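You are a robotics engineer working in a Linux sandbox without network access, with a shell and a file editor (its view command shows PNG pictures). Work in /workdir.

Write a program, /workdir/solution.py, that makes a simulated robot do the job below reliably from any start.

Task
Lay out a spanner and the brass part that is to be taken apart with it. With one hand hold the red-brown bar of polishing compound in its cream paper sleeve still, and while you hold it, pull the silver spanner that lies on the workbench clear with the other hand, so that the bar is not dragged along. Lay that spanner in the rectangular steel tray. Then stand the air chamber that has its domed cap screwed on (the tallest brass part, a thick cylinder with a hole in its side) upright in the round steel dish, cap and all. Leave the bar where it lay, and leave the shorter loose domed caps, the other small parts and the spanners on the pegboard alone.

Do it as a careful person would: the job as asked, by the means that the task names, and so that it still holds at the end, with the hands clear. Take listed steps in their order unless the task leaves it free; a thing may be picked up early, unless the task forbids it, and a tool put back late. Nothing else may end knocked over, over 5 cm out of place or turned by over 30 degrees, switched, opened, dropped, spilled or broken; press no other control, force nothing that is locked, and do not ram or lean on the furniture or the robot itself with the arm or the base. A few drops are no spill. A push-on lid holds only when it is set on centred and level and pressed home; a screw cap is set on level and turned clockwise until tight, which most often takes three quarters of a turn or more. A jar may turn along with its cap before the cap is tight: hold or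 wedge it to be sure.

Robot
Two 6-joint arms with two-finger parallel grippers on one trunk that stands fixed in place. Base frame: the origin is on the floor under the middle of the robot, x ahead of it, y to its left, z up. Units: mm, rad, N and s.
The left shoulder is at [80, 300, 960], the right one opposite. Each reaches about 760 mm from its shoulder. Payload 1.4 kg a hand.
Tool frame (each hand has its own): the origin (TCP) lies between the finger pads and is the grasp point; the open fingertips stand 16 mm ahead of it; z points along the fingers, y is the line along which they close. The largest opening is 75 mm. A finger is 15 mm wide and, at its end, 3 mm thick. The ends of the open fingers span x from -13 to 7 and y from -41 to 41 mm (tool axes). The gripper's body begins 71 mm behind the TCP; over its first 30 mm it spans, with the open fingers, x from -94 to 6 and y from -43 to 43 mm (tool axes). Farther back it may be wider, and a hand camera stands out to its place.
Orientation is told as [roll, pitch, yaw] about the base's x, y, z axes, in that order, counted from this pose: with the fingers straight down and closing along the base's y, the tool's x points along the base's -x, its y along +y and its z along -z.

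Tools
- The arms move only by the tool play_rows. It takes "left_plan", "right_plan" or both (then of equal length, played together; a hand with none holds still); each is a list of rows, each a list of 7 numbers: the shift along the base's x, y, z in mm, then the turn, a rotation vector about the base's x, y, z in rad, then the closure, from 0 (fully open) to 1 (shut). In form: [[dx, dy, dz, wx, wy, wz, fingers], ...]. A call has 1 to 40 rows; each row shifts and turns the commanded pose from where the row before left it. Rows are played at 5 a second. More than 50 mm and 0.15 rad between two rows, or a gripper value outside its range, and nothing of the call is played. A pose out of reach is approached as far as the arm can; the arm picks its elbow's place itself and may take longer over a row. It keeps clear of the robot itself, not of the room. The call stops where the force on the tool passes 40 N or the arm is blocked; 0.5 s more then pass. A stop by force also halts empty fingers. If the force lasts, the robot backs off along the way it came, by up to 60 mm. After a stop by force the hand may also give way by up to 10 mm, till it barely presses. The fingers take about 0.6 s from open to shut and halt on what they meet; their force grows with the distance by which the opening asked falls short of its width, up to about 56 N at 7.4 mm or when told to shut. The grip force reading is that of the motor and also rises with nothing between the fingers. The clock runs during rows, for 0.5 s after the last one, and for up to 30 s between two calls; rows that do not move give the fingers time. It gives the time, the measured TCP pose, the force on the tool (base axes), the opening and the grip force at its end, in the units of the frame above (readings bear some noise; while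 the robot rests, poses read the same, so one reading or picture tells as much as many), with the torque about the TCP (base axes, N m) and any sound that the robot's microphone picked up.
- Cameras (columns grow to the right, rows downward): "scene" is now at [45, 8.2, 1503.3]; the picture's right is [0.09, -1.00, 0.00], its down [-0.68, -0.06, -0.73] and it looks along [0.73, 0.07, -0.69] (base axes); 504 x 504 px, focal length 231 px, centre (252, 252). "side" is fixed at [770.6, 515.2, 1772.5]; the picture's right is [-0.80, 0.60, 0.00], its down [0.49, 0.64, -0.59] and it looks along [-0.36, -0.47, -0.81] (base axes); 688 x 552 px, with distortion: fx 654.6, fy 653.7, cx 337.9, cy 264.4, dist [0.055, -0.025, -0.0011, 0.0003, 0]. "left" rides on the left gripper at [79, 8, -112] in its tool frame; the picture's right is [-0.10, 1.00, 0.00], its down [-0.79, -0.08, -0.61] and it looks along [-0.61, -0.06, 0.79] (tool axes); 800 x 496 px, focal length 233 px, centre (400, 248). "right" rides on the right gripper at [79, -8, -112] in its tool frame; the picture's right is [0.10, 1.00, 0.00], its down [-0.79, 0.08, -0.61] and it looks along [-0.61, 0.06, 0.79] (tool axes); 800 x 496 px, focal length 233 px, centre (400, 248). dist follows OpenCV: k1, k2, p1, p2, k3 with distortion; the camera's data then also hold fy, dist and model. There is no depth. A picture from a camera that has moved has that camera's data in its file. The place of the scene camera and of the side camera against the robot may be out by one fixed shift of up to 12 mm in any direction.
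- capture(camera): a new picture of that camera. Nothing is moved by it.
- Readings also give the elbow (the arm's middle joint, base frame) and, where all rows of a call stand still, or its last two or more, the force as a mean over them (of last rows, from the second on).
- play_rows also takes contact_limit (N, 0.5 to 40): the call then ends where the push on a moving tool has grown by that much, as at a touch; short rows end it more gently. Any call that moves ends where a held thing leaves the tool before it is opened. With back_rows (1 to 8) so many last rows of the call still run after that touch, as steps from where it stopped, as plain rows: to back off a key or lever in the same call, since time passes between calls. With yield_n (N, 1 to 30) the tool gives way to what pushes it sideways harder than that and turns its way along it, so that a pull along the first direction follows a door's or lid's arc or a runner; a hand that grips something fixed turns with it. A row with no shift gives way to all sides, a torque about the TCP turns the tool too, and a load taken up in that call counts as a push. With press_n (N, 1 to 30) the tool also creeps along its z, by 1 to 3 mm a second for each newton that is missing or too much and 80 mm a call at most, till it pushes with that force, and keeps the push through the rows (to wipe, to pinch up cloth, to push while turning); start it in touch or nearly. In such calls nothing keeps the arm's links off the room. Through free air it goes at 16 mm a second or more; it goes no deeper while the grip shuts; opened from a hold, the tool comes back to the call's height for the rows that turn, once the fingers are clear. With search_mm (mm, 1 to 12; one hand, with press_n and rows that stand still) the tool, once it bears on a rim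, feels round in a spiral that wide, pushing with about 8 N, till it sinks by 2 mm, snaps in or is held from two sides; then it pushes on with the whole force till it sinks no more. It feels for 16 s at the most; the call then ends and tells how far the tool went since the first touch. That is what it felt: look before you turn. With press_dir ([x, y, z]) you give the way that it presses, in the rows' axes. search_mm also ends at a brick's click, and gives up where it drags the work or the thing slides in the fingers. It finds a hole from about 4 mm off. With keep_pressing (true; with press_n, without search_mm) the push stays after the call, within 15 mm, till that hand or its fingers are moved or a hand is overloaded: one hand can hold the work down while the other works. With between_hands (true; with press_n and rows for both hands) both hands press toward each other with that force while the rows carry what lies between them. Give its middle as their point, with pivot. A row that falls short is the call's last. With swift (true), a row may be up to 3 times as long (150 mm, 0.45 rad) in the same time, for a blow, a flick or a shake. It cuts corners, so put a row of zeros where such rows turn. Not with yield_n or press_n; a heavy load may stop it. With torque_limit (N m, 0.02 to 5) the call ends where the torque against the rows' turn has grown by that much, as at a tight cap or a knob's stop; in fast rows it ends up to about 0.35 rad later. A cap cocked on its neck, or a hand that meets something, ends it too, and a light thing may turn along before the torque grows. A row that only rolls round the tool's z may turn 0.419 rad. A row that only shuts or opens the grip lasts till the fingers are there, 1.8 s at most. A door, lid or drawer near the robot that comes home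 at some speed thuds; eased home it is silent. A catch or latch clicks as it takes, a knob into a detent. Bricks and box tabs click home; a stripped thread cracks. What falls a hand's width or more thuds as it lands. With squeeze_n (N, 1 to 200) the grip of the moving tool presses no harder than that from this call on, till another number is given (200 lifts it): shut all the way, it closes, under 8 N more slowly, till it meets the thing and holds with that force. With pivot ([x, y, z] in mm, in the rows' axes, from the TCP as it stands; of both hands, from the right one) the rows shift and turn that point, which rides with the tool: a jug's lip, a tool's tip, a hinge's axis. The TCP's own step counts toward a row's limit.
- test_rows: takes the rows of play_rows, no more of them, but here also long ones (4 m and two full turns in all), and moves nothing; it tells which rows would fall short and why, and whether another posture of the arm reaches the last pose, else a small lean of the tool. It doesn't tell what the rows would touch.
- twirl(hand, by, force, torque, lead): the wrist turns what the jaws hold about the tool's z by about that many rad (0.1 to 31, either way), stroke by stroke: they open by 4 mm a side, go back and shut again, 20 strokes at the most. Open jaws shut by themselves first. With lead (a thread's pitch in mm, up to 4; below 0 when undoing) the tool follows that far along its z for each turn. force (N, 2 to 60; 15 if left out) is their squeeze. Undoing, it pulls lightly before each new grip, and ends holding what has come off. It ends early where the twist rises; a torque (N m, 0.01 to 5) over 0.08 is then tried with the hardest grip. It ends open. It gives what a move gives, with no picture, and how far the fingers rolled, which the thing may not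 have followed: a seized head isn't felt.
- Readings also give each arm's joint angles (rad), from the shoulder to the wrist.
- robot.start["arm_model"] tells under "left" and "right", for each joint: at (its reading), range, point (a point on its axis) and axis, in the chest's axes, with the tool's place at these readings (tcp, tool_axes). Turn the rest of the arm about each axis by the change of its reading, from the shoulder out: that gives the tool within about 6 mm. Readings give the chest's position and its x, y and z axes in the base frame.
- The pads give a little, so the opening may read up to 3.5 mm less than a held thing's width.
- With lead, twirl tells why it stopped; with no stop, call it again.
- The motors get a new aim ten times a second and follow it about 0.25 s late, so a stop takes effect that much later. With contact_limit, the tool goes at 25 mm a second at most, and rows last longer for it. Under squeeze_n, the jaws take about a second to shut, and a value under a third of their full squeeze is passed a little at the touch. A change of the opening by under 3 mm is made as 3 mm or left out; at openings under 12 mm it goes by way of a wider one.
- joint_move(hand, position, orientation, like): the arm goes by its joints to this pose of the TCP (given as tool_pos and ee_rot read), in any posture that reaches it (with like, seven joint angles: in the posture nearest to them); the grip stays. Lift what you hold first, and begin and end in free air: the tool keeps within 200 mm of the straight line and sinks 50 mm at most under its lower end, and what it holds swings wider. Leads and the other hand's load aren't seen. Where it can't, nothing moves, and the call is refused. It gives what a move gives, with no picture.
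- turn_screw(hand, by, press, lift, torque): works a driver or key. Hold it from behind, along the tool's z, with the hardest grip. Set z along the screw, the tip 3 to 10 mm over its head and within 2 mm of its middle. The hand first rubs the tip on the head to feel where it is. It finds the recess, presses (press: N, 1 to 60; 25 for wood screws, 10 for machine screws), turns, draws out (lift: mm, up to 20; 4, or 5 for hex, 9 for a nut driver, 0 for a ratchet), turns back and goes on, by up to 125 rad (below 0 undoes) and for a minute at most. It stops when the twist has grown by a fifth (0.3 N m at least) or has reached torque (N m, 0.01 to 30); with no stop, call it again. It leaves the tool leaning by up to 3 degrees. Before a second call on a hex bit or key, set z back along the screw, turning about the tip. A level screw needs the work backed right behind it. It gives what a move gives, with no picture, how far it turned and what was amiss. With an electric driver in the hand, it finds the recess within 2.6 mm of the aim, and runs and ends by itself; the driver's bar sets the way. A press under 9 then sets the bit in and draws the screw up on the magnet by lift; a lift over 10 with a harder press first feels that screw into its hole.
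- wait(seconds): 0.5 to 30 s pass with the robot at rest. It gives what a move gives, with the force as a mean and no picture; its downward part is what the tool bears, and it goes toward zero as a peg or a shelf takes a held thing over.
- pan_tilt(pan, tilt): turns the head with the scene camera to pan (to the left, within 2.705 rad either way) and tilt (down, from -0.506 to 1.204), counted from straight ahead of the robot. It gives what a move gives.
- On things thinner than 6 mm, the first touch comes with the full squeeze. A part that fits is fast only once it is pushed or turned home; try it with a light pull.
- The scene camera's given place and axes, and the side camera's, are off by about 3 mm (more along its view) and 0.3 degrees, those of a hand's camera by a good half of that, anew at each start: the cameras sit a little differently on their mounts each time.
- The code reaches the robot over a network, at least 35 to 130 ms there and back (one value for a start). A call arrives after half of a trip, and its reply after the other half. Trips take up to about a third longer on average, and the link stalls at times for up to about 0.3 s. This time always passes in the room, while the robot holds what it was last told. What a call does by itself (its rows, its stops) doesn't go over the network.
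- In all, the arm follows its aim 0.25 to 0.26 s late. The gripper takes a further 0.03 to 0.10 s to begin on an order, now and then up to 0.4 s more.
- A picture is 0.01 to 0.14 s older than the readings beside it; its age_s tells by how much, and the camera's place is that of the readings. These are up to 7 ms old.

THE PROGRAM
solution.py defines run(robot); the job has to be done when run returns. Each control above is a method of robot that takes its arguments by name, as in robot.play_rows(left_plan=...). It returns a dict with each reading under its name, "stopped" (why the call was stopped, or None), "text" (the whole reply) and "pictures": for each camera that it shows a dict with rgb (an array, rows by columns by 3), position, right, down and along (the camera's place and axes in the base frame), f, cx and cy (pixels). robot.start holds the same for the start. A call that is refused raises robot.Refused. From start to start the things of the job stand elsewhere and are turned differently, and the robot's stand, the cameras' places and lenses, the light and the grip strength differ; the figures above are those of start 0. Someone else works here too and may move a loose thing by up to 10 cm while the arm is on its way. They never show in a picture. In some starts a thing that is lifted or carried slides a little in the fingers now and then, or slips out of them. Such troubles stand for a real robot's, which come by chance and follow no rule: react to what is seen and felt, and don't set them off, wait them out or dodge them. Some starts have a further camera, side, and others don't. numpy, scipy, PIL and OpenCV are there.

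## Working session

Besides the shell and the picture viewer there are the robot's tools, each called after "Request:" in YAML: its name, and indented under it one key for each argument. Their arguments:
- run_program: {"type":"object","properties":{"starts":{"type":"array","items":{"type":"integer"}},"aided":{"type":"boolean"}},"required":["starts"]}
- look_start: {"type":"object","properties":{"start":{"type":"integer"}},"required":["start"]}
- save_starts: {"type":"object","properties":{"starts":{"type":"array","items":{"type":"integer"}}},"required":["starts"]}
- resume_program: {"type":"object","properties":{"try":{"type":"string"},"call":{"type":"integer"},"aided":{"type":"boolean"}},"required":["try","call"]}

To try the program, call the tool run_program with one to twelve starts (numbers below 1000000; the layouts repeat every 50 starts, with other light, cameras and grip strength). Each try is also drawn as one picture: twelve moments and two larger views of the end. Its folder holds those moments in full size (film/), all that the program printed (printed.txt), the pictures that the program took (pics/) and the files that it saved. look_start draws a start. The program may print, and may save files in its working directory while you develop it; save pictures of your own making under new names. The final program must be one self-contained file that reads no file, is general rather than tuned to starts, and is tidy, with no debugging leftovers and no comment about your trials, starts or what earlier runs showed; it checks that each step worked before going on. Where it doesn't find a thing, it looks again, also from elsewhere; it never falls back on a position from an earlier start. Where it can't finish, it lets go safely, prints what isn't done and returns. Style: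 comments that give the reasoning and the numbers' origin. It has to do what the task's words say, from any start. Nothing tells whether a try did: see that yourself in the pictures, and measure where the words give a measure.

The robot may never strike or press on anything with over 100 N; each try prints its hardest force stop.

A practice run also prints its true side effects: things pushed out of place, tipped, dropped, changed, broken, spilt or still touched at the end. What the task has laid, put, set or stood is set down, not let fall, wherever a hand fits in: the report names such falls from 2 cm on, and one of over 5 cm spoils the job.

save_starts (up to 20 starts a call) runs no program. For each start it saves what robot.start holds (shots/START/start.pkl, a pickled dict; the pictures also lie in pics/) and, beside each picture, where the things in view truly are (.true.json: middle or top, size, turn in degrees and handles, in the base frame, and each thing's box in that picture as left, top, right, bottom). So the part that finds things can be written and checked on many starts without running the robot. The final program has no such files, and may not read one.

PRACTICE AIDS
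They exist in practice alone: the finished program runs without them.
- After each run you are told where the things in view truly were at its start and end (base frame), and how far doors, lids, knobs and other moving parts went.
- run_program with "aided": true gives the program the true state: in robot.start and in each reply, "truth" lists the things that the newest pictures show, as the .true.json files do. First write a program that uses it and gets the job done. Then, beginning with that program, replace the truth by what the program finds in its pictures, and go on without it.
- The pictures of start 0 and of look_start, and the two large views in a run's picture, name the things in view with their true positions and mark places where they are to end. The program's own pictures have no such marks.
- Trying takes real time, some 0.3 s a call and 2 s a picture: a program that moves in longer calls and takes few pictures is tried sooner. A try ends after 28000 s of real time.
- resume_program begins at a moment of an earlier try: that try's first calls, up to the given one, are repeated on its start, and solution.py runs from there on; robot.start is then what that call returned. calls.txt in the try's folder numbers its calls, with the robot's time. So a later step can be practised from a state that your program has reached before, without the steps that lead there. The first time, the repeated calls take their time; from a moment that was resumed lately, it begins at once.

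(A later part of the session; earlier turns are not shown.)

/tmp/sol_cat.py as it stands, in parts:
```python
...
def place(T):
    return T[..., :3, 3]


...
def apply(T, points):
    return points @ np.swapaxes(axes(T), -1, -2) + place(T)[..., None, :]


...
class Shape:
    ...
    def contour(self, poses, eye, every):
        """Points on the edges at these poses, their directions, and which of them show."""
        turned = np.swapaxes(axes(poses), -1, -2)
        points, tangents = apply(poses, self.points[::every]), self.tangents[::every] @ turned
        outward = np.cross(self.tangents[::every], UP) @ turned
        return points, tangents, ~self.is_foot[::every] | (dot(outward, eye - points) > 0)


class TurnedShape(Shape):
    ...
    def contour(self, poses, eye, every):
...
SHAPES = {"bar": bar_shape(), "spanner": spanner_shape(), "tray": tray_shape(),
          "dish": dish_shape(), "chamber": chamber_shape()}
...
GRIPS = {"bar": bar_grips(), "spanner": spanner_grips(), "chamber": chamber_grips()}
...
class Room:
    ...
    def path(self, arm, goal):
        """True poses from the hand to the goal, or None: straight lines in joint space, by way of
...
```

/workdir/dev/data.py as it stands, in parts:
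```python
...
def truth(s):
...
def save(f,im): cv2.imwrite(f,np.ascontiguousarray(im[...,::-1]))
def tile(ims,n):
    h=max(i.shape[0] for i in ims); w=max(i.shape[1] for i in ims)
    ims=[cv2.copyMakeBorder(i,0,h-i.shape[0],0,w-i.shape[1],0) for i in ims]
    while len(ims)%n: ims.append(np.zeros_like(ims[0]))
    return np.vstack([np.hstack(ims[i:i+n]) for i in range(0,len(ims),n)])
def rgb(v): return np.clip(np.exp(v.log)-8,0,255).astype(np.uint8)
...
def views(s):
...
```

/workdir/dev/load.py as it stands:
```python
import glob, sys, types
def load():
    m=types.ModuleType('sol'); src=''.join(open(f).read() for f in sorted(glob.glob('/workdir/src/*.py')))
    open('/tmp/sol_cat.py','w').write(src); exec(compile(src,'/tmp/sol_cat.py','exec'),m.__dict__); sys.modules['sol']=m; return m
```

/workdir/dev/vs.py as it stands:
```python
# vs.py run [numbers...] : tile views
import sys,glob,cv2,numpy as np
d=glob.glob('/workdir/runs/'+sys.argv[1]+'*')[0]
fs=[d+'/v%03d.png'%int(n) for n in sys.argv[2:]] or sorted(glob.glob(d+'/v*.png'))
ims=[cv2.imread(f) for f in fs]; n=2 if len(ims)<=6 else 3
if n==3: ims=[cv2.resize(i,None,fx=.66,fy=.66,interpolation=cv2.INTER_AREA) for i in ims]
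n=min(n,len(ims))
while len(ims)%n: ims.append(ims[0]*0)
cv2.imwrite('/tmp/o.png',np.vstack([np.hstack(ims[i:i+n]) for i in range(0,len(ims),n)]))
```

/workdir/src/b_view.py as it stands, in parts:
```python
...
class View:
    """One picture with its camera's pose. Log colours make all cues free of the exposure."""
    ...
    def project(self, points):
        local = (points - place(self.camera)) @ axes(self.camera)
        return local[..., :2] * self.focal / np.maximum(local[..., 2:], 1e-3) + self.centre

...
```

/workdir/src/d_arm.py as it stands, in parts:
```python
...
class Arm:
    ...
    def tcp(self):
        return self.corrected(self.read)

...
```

```bash
cd /workdir && cut -c1-190 runs/007_start1/log.txt | sed -n '26,200p'; python dev/vs.py 007
```

```text
   #17 l n3 d[ 0.7  1.2 -9.6] -> [502.2 128.6 916.2] F[1.4 0.1 2.2] op61.9 g0  
   #18 l n3 d[0.3 0.6 2.2] -> [502.3 128.9 916.2] F[-3.1  0.9  0.1] op61.9 g0  
   #19 l n3 d[0.2 0.4 2.2] -> [501.8 129.5 916.9] F[-4.7  0.9 -1.1] op61.9 g0  
   #20 l n3 d[ 0.6 -0.1  1.8] -> [502.9 129.2 917.3] F[-3.  -0.4 -0.9] op61.9 g0  
   #21 l n3 d[-0.2  0.2  1.5] -> [502.9 129.1 917.5] F[ 0.4 -0.6 -0.4] op61.9 g0  
   #22 l n3 d[ 1.7 -0.1 -9.9] -> [505.9 128.1 916.7] F[-1.9  0.8  1.3] op61.9 g0  
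   #23 l n3 d[-0.9  0.6 -6.4] -> [505.5 128.5 910. ] F[-1.  -0.2  1.7] op61.9 g0  
   #24 l n3 d[-0.6  0.3 -1.7] -> [504.5 128.6 906.4] F[-0.7  0.2  1.8] op61.9 g0  
   #25 l n6 d[0. 0. 0.] {'squeeze_n': 14}-> [503.4 130.6 904.1] F[-4.3  1.3 -0.7] op35.7 g17  
  47s take right spanner 1375
   #26 r n6 d[0. 0. 0.] {'squeeze_n': 200}-> [ 429.9 -298.4 1099.1] F[1.2 0.  1.6] op47.9 g0  
  50s travel right [387.3 -22.1 951.8]
   #27 r n12 d[ -41.6  279.4 -145.7] -> [389.9 -26.  959.6] F[-3.8 -2.5 -1.4] op47.9 g0  
  view #28 right match 0.67 shift [  0.6 -12.3  -1.2] spin [-0.5  3.4  0.5]
  look spanner [386.7  -8.2 880. ] 85.5 edge 0.62 col 0.50 true [387.  -8. 884.] 86
   #29 r n5 d[ -4.8  17.7 -16.6] -> [386.7  -7.9 944.1] F[ 0.4 -0.7  1.6] op47.9 g0  
   #30 r n5 d[ -1.3   2.8 -23.8] -> [385.9  -4.7 922.5] F[-1.   0.3  1.5] op47.9 g0  
  view #31 right match 0.61 shift [  1.5 -15.8  -1.8] spin [-0.2  3.5  0.6]
  look spanner [385.8  -7.9 880. ] 85.2 edge 0.54 col 0.42 true [387.  -8. 884.] 86
   #32 r n4 d[ -2.2   4.7 -11.5] -> [381.8   0.7 911.2] F[ 0.3 -1.5  0.3] op47.9 g0  
   #33 r n7 d[  2.    1.  -24.1] {'contact_limit': 5}-> [382.9   2.3 905.1] F[-1.9 -2.1 -0.8] op47.9 g0 stopped in row 4 (right hand): the force on the tool changed by as much as was asked; 
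  touched at +6.0
   #34 r n6 d[0. 0. 0.] {'squeeze_n': 40}-> [381.7   1.6 906.5] F[-3.9 -3.5  0. ] op12.5 g37  
  71s lift right
   #35 r n6 d[ 0. -0. 45.] -> [380.4   0.1 943.3] F[-2.1 -2.3 -1.8] op12.5 g37  
   #36 r n3 d[0.9 1.  5.7] -> [382.1   2.  950.1] F[-2.8 -3.1 -3. ] op12.5 g37  
  76s put right
  76s travel right [ 525.4 -236.5  956.3]
   #37 r n13 d[ 141.8 -222.7    8. ] -> [ 522.1 -217.3  962. ] F[-5.2 -0.5 -2.9] op12.5 g37  
  view #38 right match 0.44 shift [ 0.9  1.9 -3.6] spin [-0.7  2.2  0.1] load [ 523.9 -214.4  926.3] tilt[-11.   -2.2] score 0.51 seat [ 7.9  1.1 31.1]
  look tray [ 530.  -229.5  880. ] 84.1 edge 0.73 col 1.00 true [ 526. -232.  891.] 85
   #39 r n6 d[  3.5 -20.8   1.8] -> [ 526.2 -239.1  954.8] F[ 6.7  0.3 -0.3] op12.5 g36  
   #40 r n3 d[-0.4  0.7  6.3] -> [ 526.2 -239.7  958.9] F[ 4.8  0.5 -0.1] op12.5 g37  
   #41 r n3 d[-0.4  1.1  3.4] -> [ 525.7 -238.7  963.9] F[ 6.4  0.2 -0.3] op12.5 g37  
   #42 r n4 d[ -0.1   0.6 -15.1] -> [ 524.8 -238.2  948.8] F[ 3.1  0.3 -0.3] op12.5 g37  
  view #43 right match 0.53 shift [ 2.6 -5.4 -3.9] spin [0.9 2.3 0.7] load [ 533.7 -230.3  898.2] tilt[0.5 1.3] score 0.56 seat [ 9.8  1.4 47.9]
  look tray [ 529.  -235.3  880. ] 84.9 edge 0.76 col 1.00 true [ 526. -232.  891.] 85
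   #44 r n3 d[-5.4 -4.   9. ] -> [ 520.7 -240.9  960. ] F[5.6 0.7 1.2] op12.5 g37  
   #45 r n3 d[-0.9 -0.9 -1.6] -> [ 520.7 -241.4  959.7] F[ 4.2 -0.3 -0.5] op12.5 g37  
   #46 r n3 d[-0.9 -0.6 -1.3] -> [ 518.6 -243.   958.2] F[-0.5  0.3 -1.1] op12.5 g37  
   #47 r n3 d[ 0.6  0.5 -0.3] -> [ 518.6 -242.7  958.1] F[-1.   1.1 -1.5] op12.5 g38  
   #48 r n3 d[ 0.6  0.3 -0.2] -> [ 518.6 -242.7  958.1] F[-1.6 -0.1 -2.2] op12.5 g37  
   #49 r n3 d[ 0.6  0.3 -0.2] -> [ 519.2 -242.4  959. ] F[-4.8  0.2 -2.7] op12.5 g37  
   #50 r n10 d[  0.2   0.2 -36.2] {'contact_limit': 5}-> [ 519.  -243.2  955.2] F[-4.4  0.3 -2.7] op12.5 g37 stopped in row 4 (right hand): the force on the tool changed by as much as was as
  touched at +20.4
 111s let_go right spanner
   #51 r n6 d[0. 0. 0.] {'squeeze_n': 200}-> [ 520.7 -243.3  955.9] F[-2.4 -0.3 -1.2] op33.4 g0  
   #52 r n4 d[-3.7 -5.  24.2] -> [ 518.7 -246.7  974.6] F[ 0.8  0.6 -2.2] op33.4 g0  
   #53 r n3 d[-5.8 -7.9 38.8] -> [ 514.7 -255.8 1025. ] F[-6.3  1.1 -4. ] op33.4 g0  
  view #54 right match 0.50 shift [-0.2 -3.3 -1.3] spin [0.7 2.2 0.6]
 119s travel right [ 430. -300. 1100.]
   #55 r n8 d[-84.5 -40.9  76.3] -> [ 428.5 -296.1 1096.4] F[2.1 0.6 1.9] op33.4 g0  
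 123s release_bar 
 123s let_go left bar
   #56 l n6 d[0. 0. 0.] {'squeeze_n': 200}-> [503.4 129.8 904.4] F[ 0.6  0.3 -0.7] op55.9 g0  
   #57 l n4 d[-4.2  0.7 24.6] -> [497.6 131.7 920.1] F[ 0.7 -0.5 -2.7] op55.9 g0  
   #58 l n4 d[-7.9  1.2 49.4] -> [491.2 133.1 968.7] F[ 1.2  0.4 -3.8] op55.9 g0  
 126s travel left [ 430.  300. 1100.]
   #59 l n7 d[-61.7 155.6 136.5] -> [ 433.7  284.1 1112.9] F[ 4.3 -1.7  4.5] op55.9 g0  
 128s take left chamber 6
   #60 l n6 d[0. 0. 0.] {'squeeze_n': 200}-> [ 433.4  285.1 1112.2] F[ 4.3 -0.6  2.9] op60.0 g0  
 130s travel left [528.4 241.9 994.9]
   #61 l n5 d[  94.5  -54.5 -112.1] -> [ 522.7  235.7 1009.7] F[ 3.9 -0.7  3.1] op60.0 g0  
  view #62 left match 0.83 shift [-0.   7.4 -7.4] spin [-3.8  3.7  2.4]
  look chamber [554.2 241.7 880. ] 0.0 edge 0.41 col 0.64 true [550. 240. 901.] -90
   #63 l n4 d[  7.4  -1.4 -17. ] -> [528.3 232.6 989.2] F[-2.8  1.1  0.1] op60.0 g0  
   #64 l n3 d[1.3 1.2 2.5] -> [529.6 233.8 989.7] F[-3.9  2.4 -2.4] op60.0 g0  
   #65 l n3 d[0.3 0.4 2.1] -> [531.4 234.2 992.3] F[-3.1  0.4 -0.1] op60.0 g0  
   #66 l n7 d[ 13.7   0.1 -55.6] -> [546.3 232.6 942.1] F[-0.8  0.2  2.1] op60.0 g0  
   #67 l n3 d[-0.8  1.2 -3.8] -> [546.2 233.3 939.7] F[ 0.2 -0.3  3.3] op60.0 g0  
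   #68 l n3 d[-0.8  0.7 -2.1] -> [545.5 233.8 937.6] F[-0.9 -0.8  1.4] op60.0 g0  
  view #69 left match 0.80 shift [ 1.1  5.4 -8. ] spin [-3.7  3.6  2.3]
  look chamber [553.2 241.4 880. ] 0.0 edge 0.49 col 0.34 true [550. 240. 901.] -90
   #70 l n3 d[  0.    2.2 -10. ] -> [543.9 235.5 925.6] F[-2.6 -0.3  0. ] op60.0 g0  
   #71 l n3 d[1.1 0.4 1.4] -> [544.8 236.  923.6] F[-5.3  0.3 -1.3] op60.0 g0  
   #72 l n3 d[0.5 0.  2.8] -> [546.3 236.4 925.2] F[-0.7  0.4  1.9] op60.0 g0  
   #73 l n3 d[-0.5 -0.3  1.7] -> [546.3 236.6 925.3] F[-0.7 -0.1 -0.7] op60.0 g0  
   #74 l n3 d[-0.5 -0.4  1.6] -> [546.2 236.  925.4] F[-0.5  0.3 -0.8] op60.0 g0  
   #75 l n3 d[-0.5  0.   1.5] -> [545.4 235.7 925.5] F[ 1.7 -0.6  0.9] op60.0 g0  
   #76 l n3 d[ 3.2  0.3 -9.5] -> [547.9 236.2 920.1] F[2.5 0.5 2. ] op60.0 g0  
   #77 l n3 d[ 0.5 -0.1 -2.9] -> [547.8 237.  919.3] F[-4.   0.4  0.4] op60.0 g0  
   #78 l n3 d[ 0.6 -0.7 -2.3] -> [548.  236.6 917.4] F[-4.6  0.2  0.3] op60.0 g0  
   #79 l n6 d[0. 0. 0.] {'squeeze_n': 25}-> [548.5 236.7 916.8] F[-2.4  0.6 -0.2] op30.0 g22  
 153s lift left
   #80 l n7 d[ 0.  0. 55.] -> [545.3 237.6 959.4] F[-1.3  0.3 -2.2] op30.0 g22  
   #81 l n3 d[ 2.2 -0.6  8.7] -> [547.  236.8 964.2] F[ 0.4 -0.4 -2.7] op30.0 g23  
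 157s put left
 157s travel left [441.4 422.6 987. ]
   #82 l n11 d[-106.7  180.5   30.8] -> [444.5 414.4 998.5] F[5.5 0.9 0.7] op30.0 g22  
  view #83 left match 0.74 shift [ 0.9 -2.4 -8.8] spin [-4.6  4.4  2.6] load [457.9 409.8 956.1] tilt[-4.1 -1.7] score 0.47 seat [ 5.8 -1.4 35.4]
  look dish [440.1 423.1 880. ] 0.0 edge 0.48 col 0.62 true [439. 421. 901.] -98
   #84 l n5 d[-20.1  12.5  -8. ] -> [421.5 427.5 992. ] F[ 4.3  0.  -0.1] op30.0 g23  
   #85 l n3 d[ 2.  -0.4 -1. ] -> [422.9 427.6 992.3] F[3.  1.1 0.2] op30.0 g23  
   #86 l n4 d[  1.5  -0.7 -16.8] -> [425.3 427.1 982.2] F[-0.8 -0.3  0.3] op30.0 g22  
   #87 l n3 d[-0.6 -0.1 -4.7] -> [424.7 427.3 976.4] F[-0.9  0.  -0.5] op30.0 g22  
  view #88 left match 0.77 shift [  2.3  -0.7 -10. ] spin [-4.8  4.4  2.5] load [441.7 424.4 934. ] tilt[-0.1 -0.1] score 0.43 seat [ 5.9 -2.1 35.1]
  look dish [440.7 423.  880. ] 0.0 edge 0.51 col 0.43 true [439. 421. 901.] -98
   #89 l n3 d[-1.1 -1.5 -7. ] -> [423.2 426.7 968. ] F[1.  2.2 0.9] op30.0 g22  
   #90 l n3 d[ 0.3 -0.7  1. ] -> [423.7 425.8 968. ] F[ 0.2  0.9 -0.9] op30.0 g22  
   #91 l n3 d[-0.1 -0.   1. ] -> [423.8 426.  967.8] F[2.2 1.  0.2] op30.0 g22  
   #92 l n3 d[-0.1 -0.2  1.1] -> [424.1 425.2 967.1] F[2.9 1.1 0. ] op30.0 g22  
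   #93 l n3 d[-0.4  0.4  1.6] -> [423.8 426.  967.3] F[ 1.7  0.5 -1.7] op30.0 g22  
   #94 l n3 d[-0.1 -0.2  1.5] -> [423.7 425.5 968.9] F[3.1 1.6 0. ] op30.0 g22  
   #95 l n12 d[ -0.1   0.3 -44.5] {'contact_limit': 5}-> [423.8 425.7 933.9] F[-3.  -0.2  0.7] op30.0 g22  
  touched at -2.5
 189s let_go left chamber
   #96 l n6 d[0. 0. 0.] {'squeeze_n': 200}-> [425.6 425.8 934.9] F[-0.3 -0.4  1.7] op49.0 g0  
   #97 l n4 d[-7.7 -0.2 23.8] -> [416.7 424.3 949.6] F[ 0.7 -0.7 -2.8] op49.0 g0  
   #98 l n6 d[-22.6  -0.3  71.5] -> [ 395.3  424.  1020.2] F[-2.1 -2.4 -5.1] op49.0 g0  
  view #99 left match 0.77 shift [  1.5  -3.9 -10.1] spin [-4.9  4.5  2.3]
 194s travel left [ 430.  300. 1100.]
   #100 l n5 d[  33.2 -120.1   89.9] -> [ 426.2  307.8 1117. ] F[-3.7  0.6 -3.9] op49.0 g0  
  view #101 left match 0.81 shift [-2.8  4.2 -7.5] spin [-4.1  3.7  2.5]
done 197s
```

View /tmp/o.png

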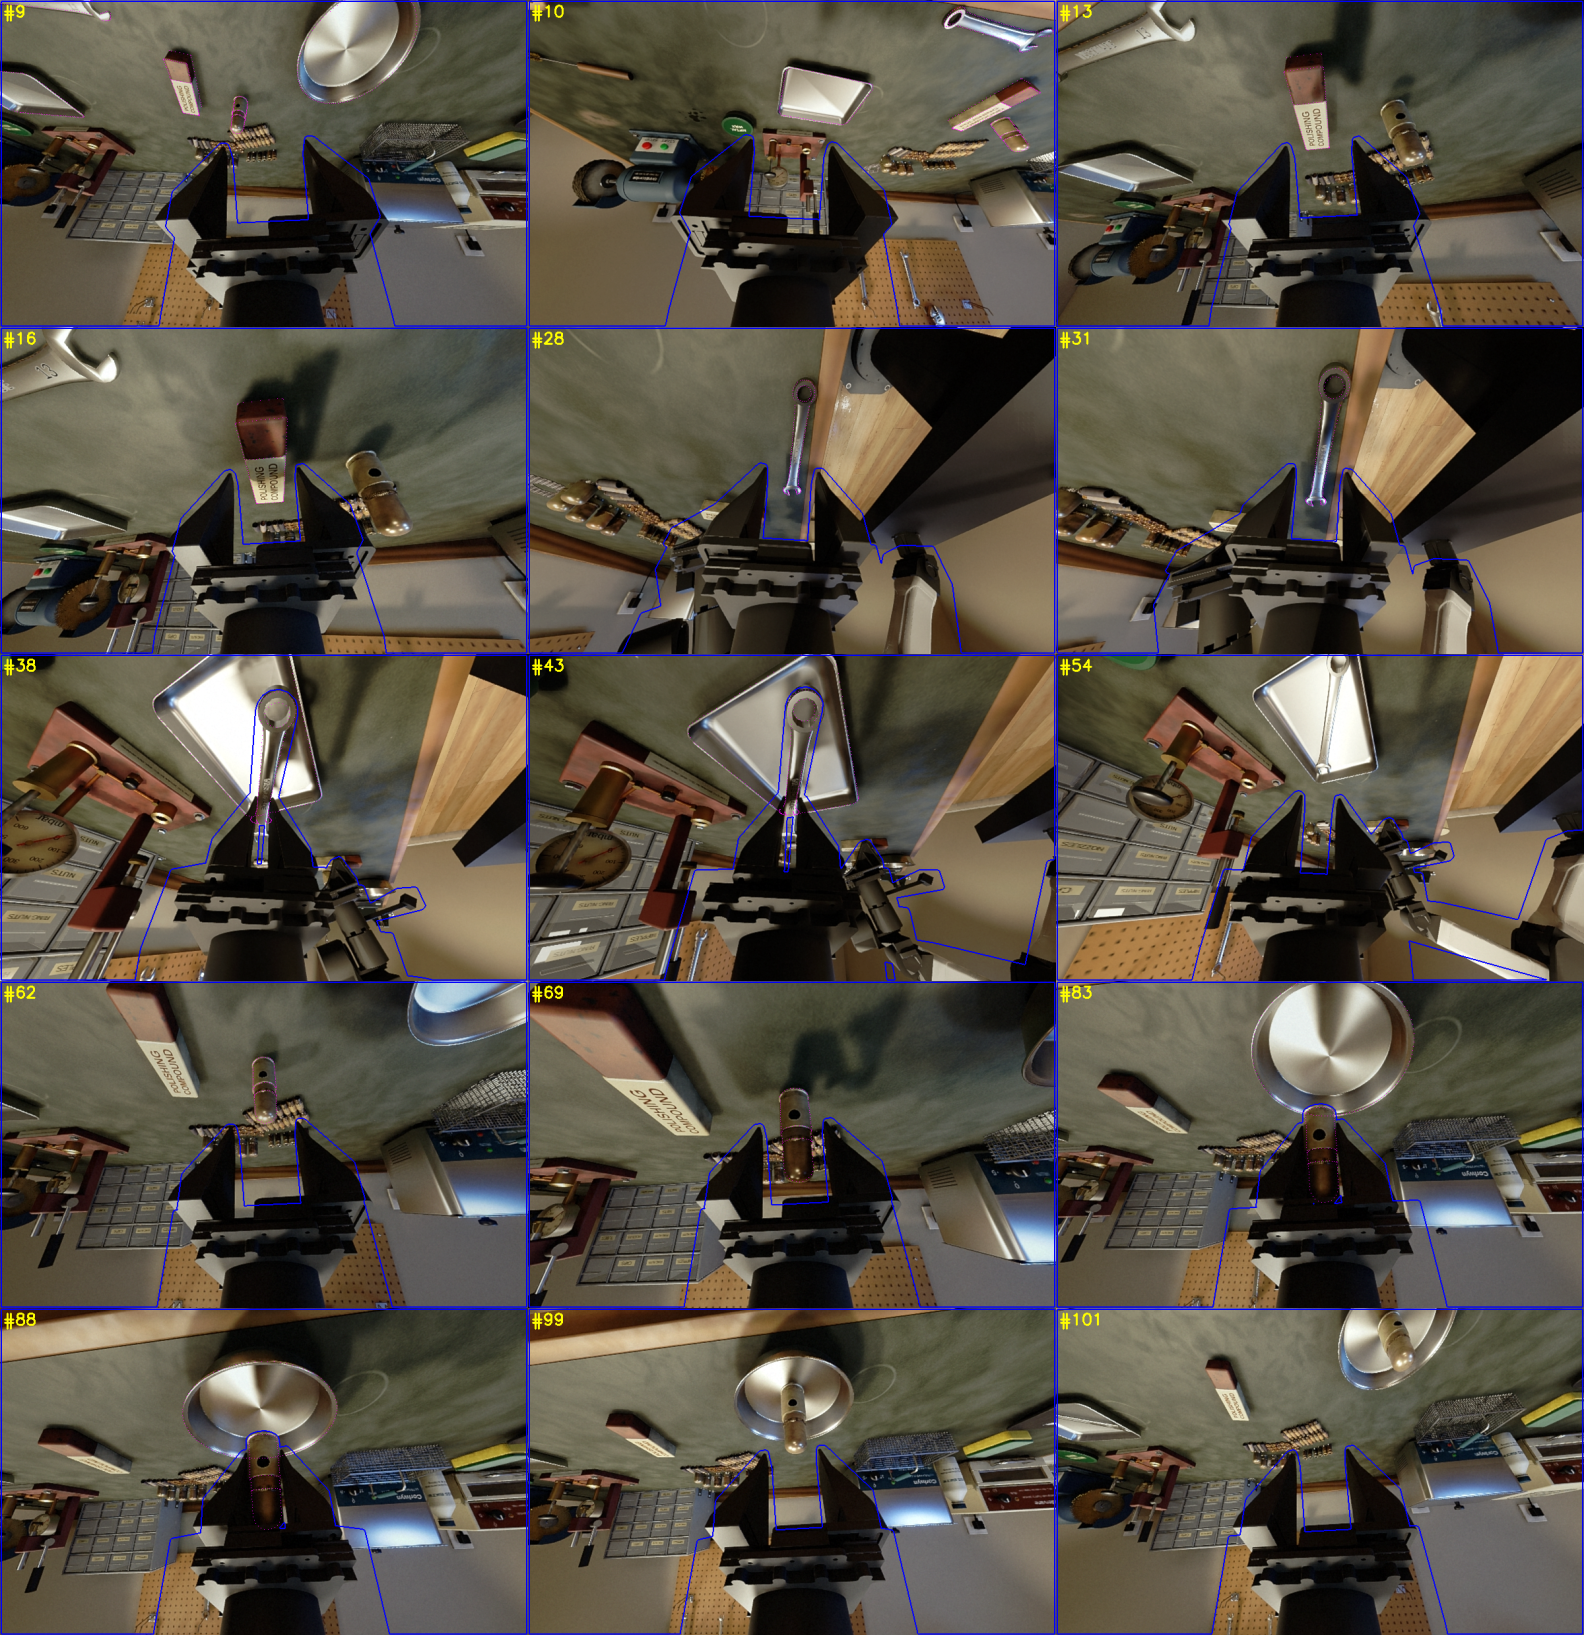

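```bash
cd /workdir && cat >> dev/data.py <<'EOF'
import glob
def runviews(run):
    d=glob.glob('/workdir/runs/'+run+'*')[0]; C=pickle.load(open(d+'/calls.pkl','rb')); out={}
    for r in pickle.load(open(d+'/views.pkl','rb')):
        rep=C[r['n']][2]; cam=C[r['n']][1]['camera']; v=View(rep['pictures'][cam]); v.as_read=v.camera; v.camera=r['camera']; v.free=np.float32(r['free']); v.tcp=r['tcp']; v.held=r['held']; v.found=r['found']; v.truth={t['name']:t for t in rep.get('truth') or []}; v.cam=cam; v.n=r['n']; out[r['n']]=v
    return C,out
def crop(v,shape,Ts,k=3,pad=25,cols=((255,0,255),(0,255,0),(0,255,255))):
    im=cv2.resize((255*(rgb(v)/255.)**.7).astype(np.uint8),None,fx=k,fy=k,interpolation=cv2.INTER_CUBIC)
    for T,c in zip(Ts,cols):
        P,_,f=shape.contour(T[None],place(v.camera),1)
        for u in (v.project(P[0][f[0]])+.5)*k: cv2.circle(im,(int(u[0]),int(u[1])),1,c,-1)
    uv=v.project(apply(Ts[0],shape.solid)); a=np.maximum(uv.min(0)-pad,0).astype(int)*k; b=(uv.max(0)+pad).astype(int)*k
    return im[a[1]:b[1],a[0]:b[0]]
EOF
cat > /tmp/t.py <<'EOF'
import sys; sys.path.insert(0,'/workdir/dev')
from data import *
C,V=runviews('007'); S=SHAPES['spanner']; seat=np.linalg.inv(GRIPS['spanner'].held[1375]); print(seat)
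ims=[crop(V[n],S,[V[n].found[0]]) for n in (28,31)]+[crop(V[n],S,[V[n].tcp@seat]) for n in (38,43)]
save('/tmp/o.png',tile(ims,4))
for n in (38,43,54): print(V[n].truth.get('13 mm spanner'), place(V[n].tcp@seat))
for n in (83,88): print(V[n].truth.get('air chamber'), place(V[n].tcp@np.linalg.inv(GRIPS['chamber'].held[6])))
EOF
python /tmp/t.py
```

```text
[[-0.96 -0.   -0.28 -1.18]
 [ 0.    1.    0.    0.  ]
 [ 0.28 -0.   -0.96 18.35]
 [ 0.    0.    0.    1.  ]]
{'name': '13 mm spanner', 'centre': [522.0, -217.0, 943.0], 'size': [174.0, 30.0, 9.0], 'yaw': 55.0, 'tilt': 1, 'foot_top_z': [938.0, 949.0], 'handles': [[523.0, -216.0, 943.0]]} [ 527.26 -210.62  941.2 ]
{'name': '13 mm spanner', 'centre': [526.0, -235.0, 930.0], 'size': [174.0, 30.0, 9.0], 'yaw': 55.0, 'tilt': 12, 'foot_top_z': [907.0, 953.0], 'handles': [[527.0, -234.0, 930.0]]} [ 532.8  -235.33  929.37]
{'name': '13 mm spanner', 'centre': [525.0, -233.0, 888.0], 'size': [174.0, 30.0, 9.0], 'yaw': 55.0, 'tilt': 1, 'foot_top_z': [882.0, 893.0], 'handles': [[526.0, -233.0, 888.0]]} [ 520.61 -251.3  1008.21]
{'name': 'air chamber', 'centre': [446.0, 409.0, 982.0], 'size': [30.0, 30.0, 42.0], 'yaw': -90.0, 'tilt': 2, 'foot_top_z': [960.0, 1003.0]} [448.66 411.26 961.66]
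{'name': 'air chamber', 'centre': [428.0, 423.0, 959.0], 'size': [30.0, 30.0, 42.0], 'yaw': -91.0, 'tilt': 4, 'foot_top_z': [937.0, 981.0]} [432.43 426.58 938.69]
```

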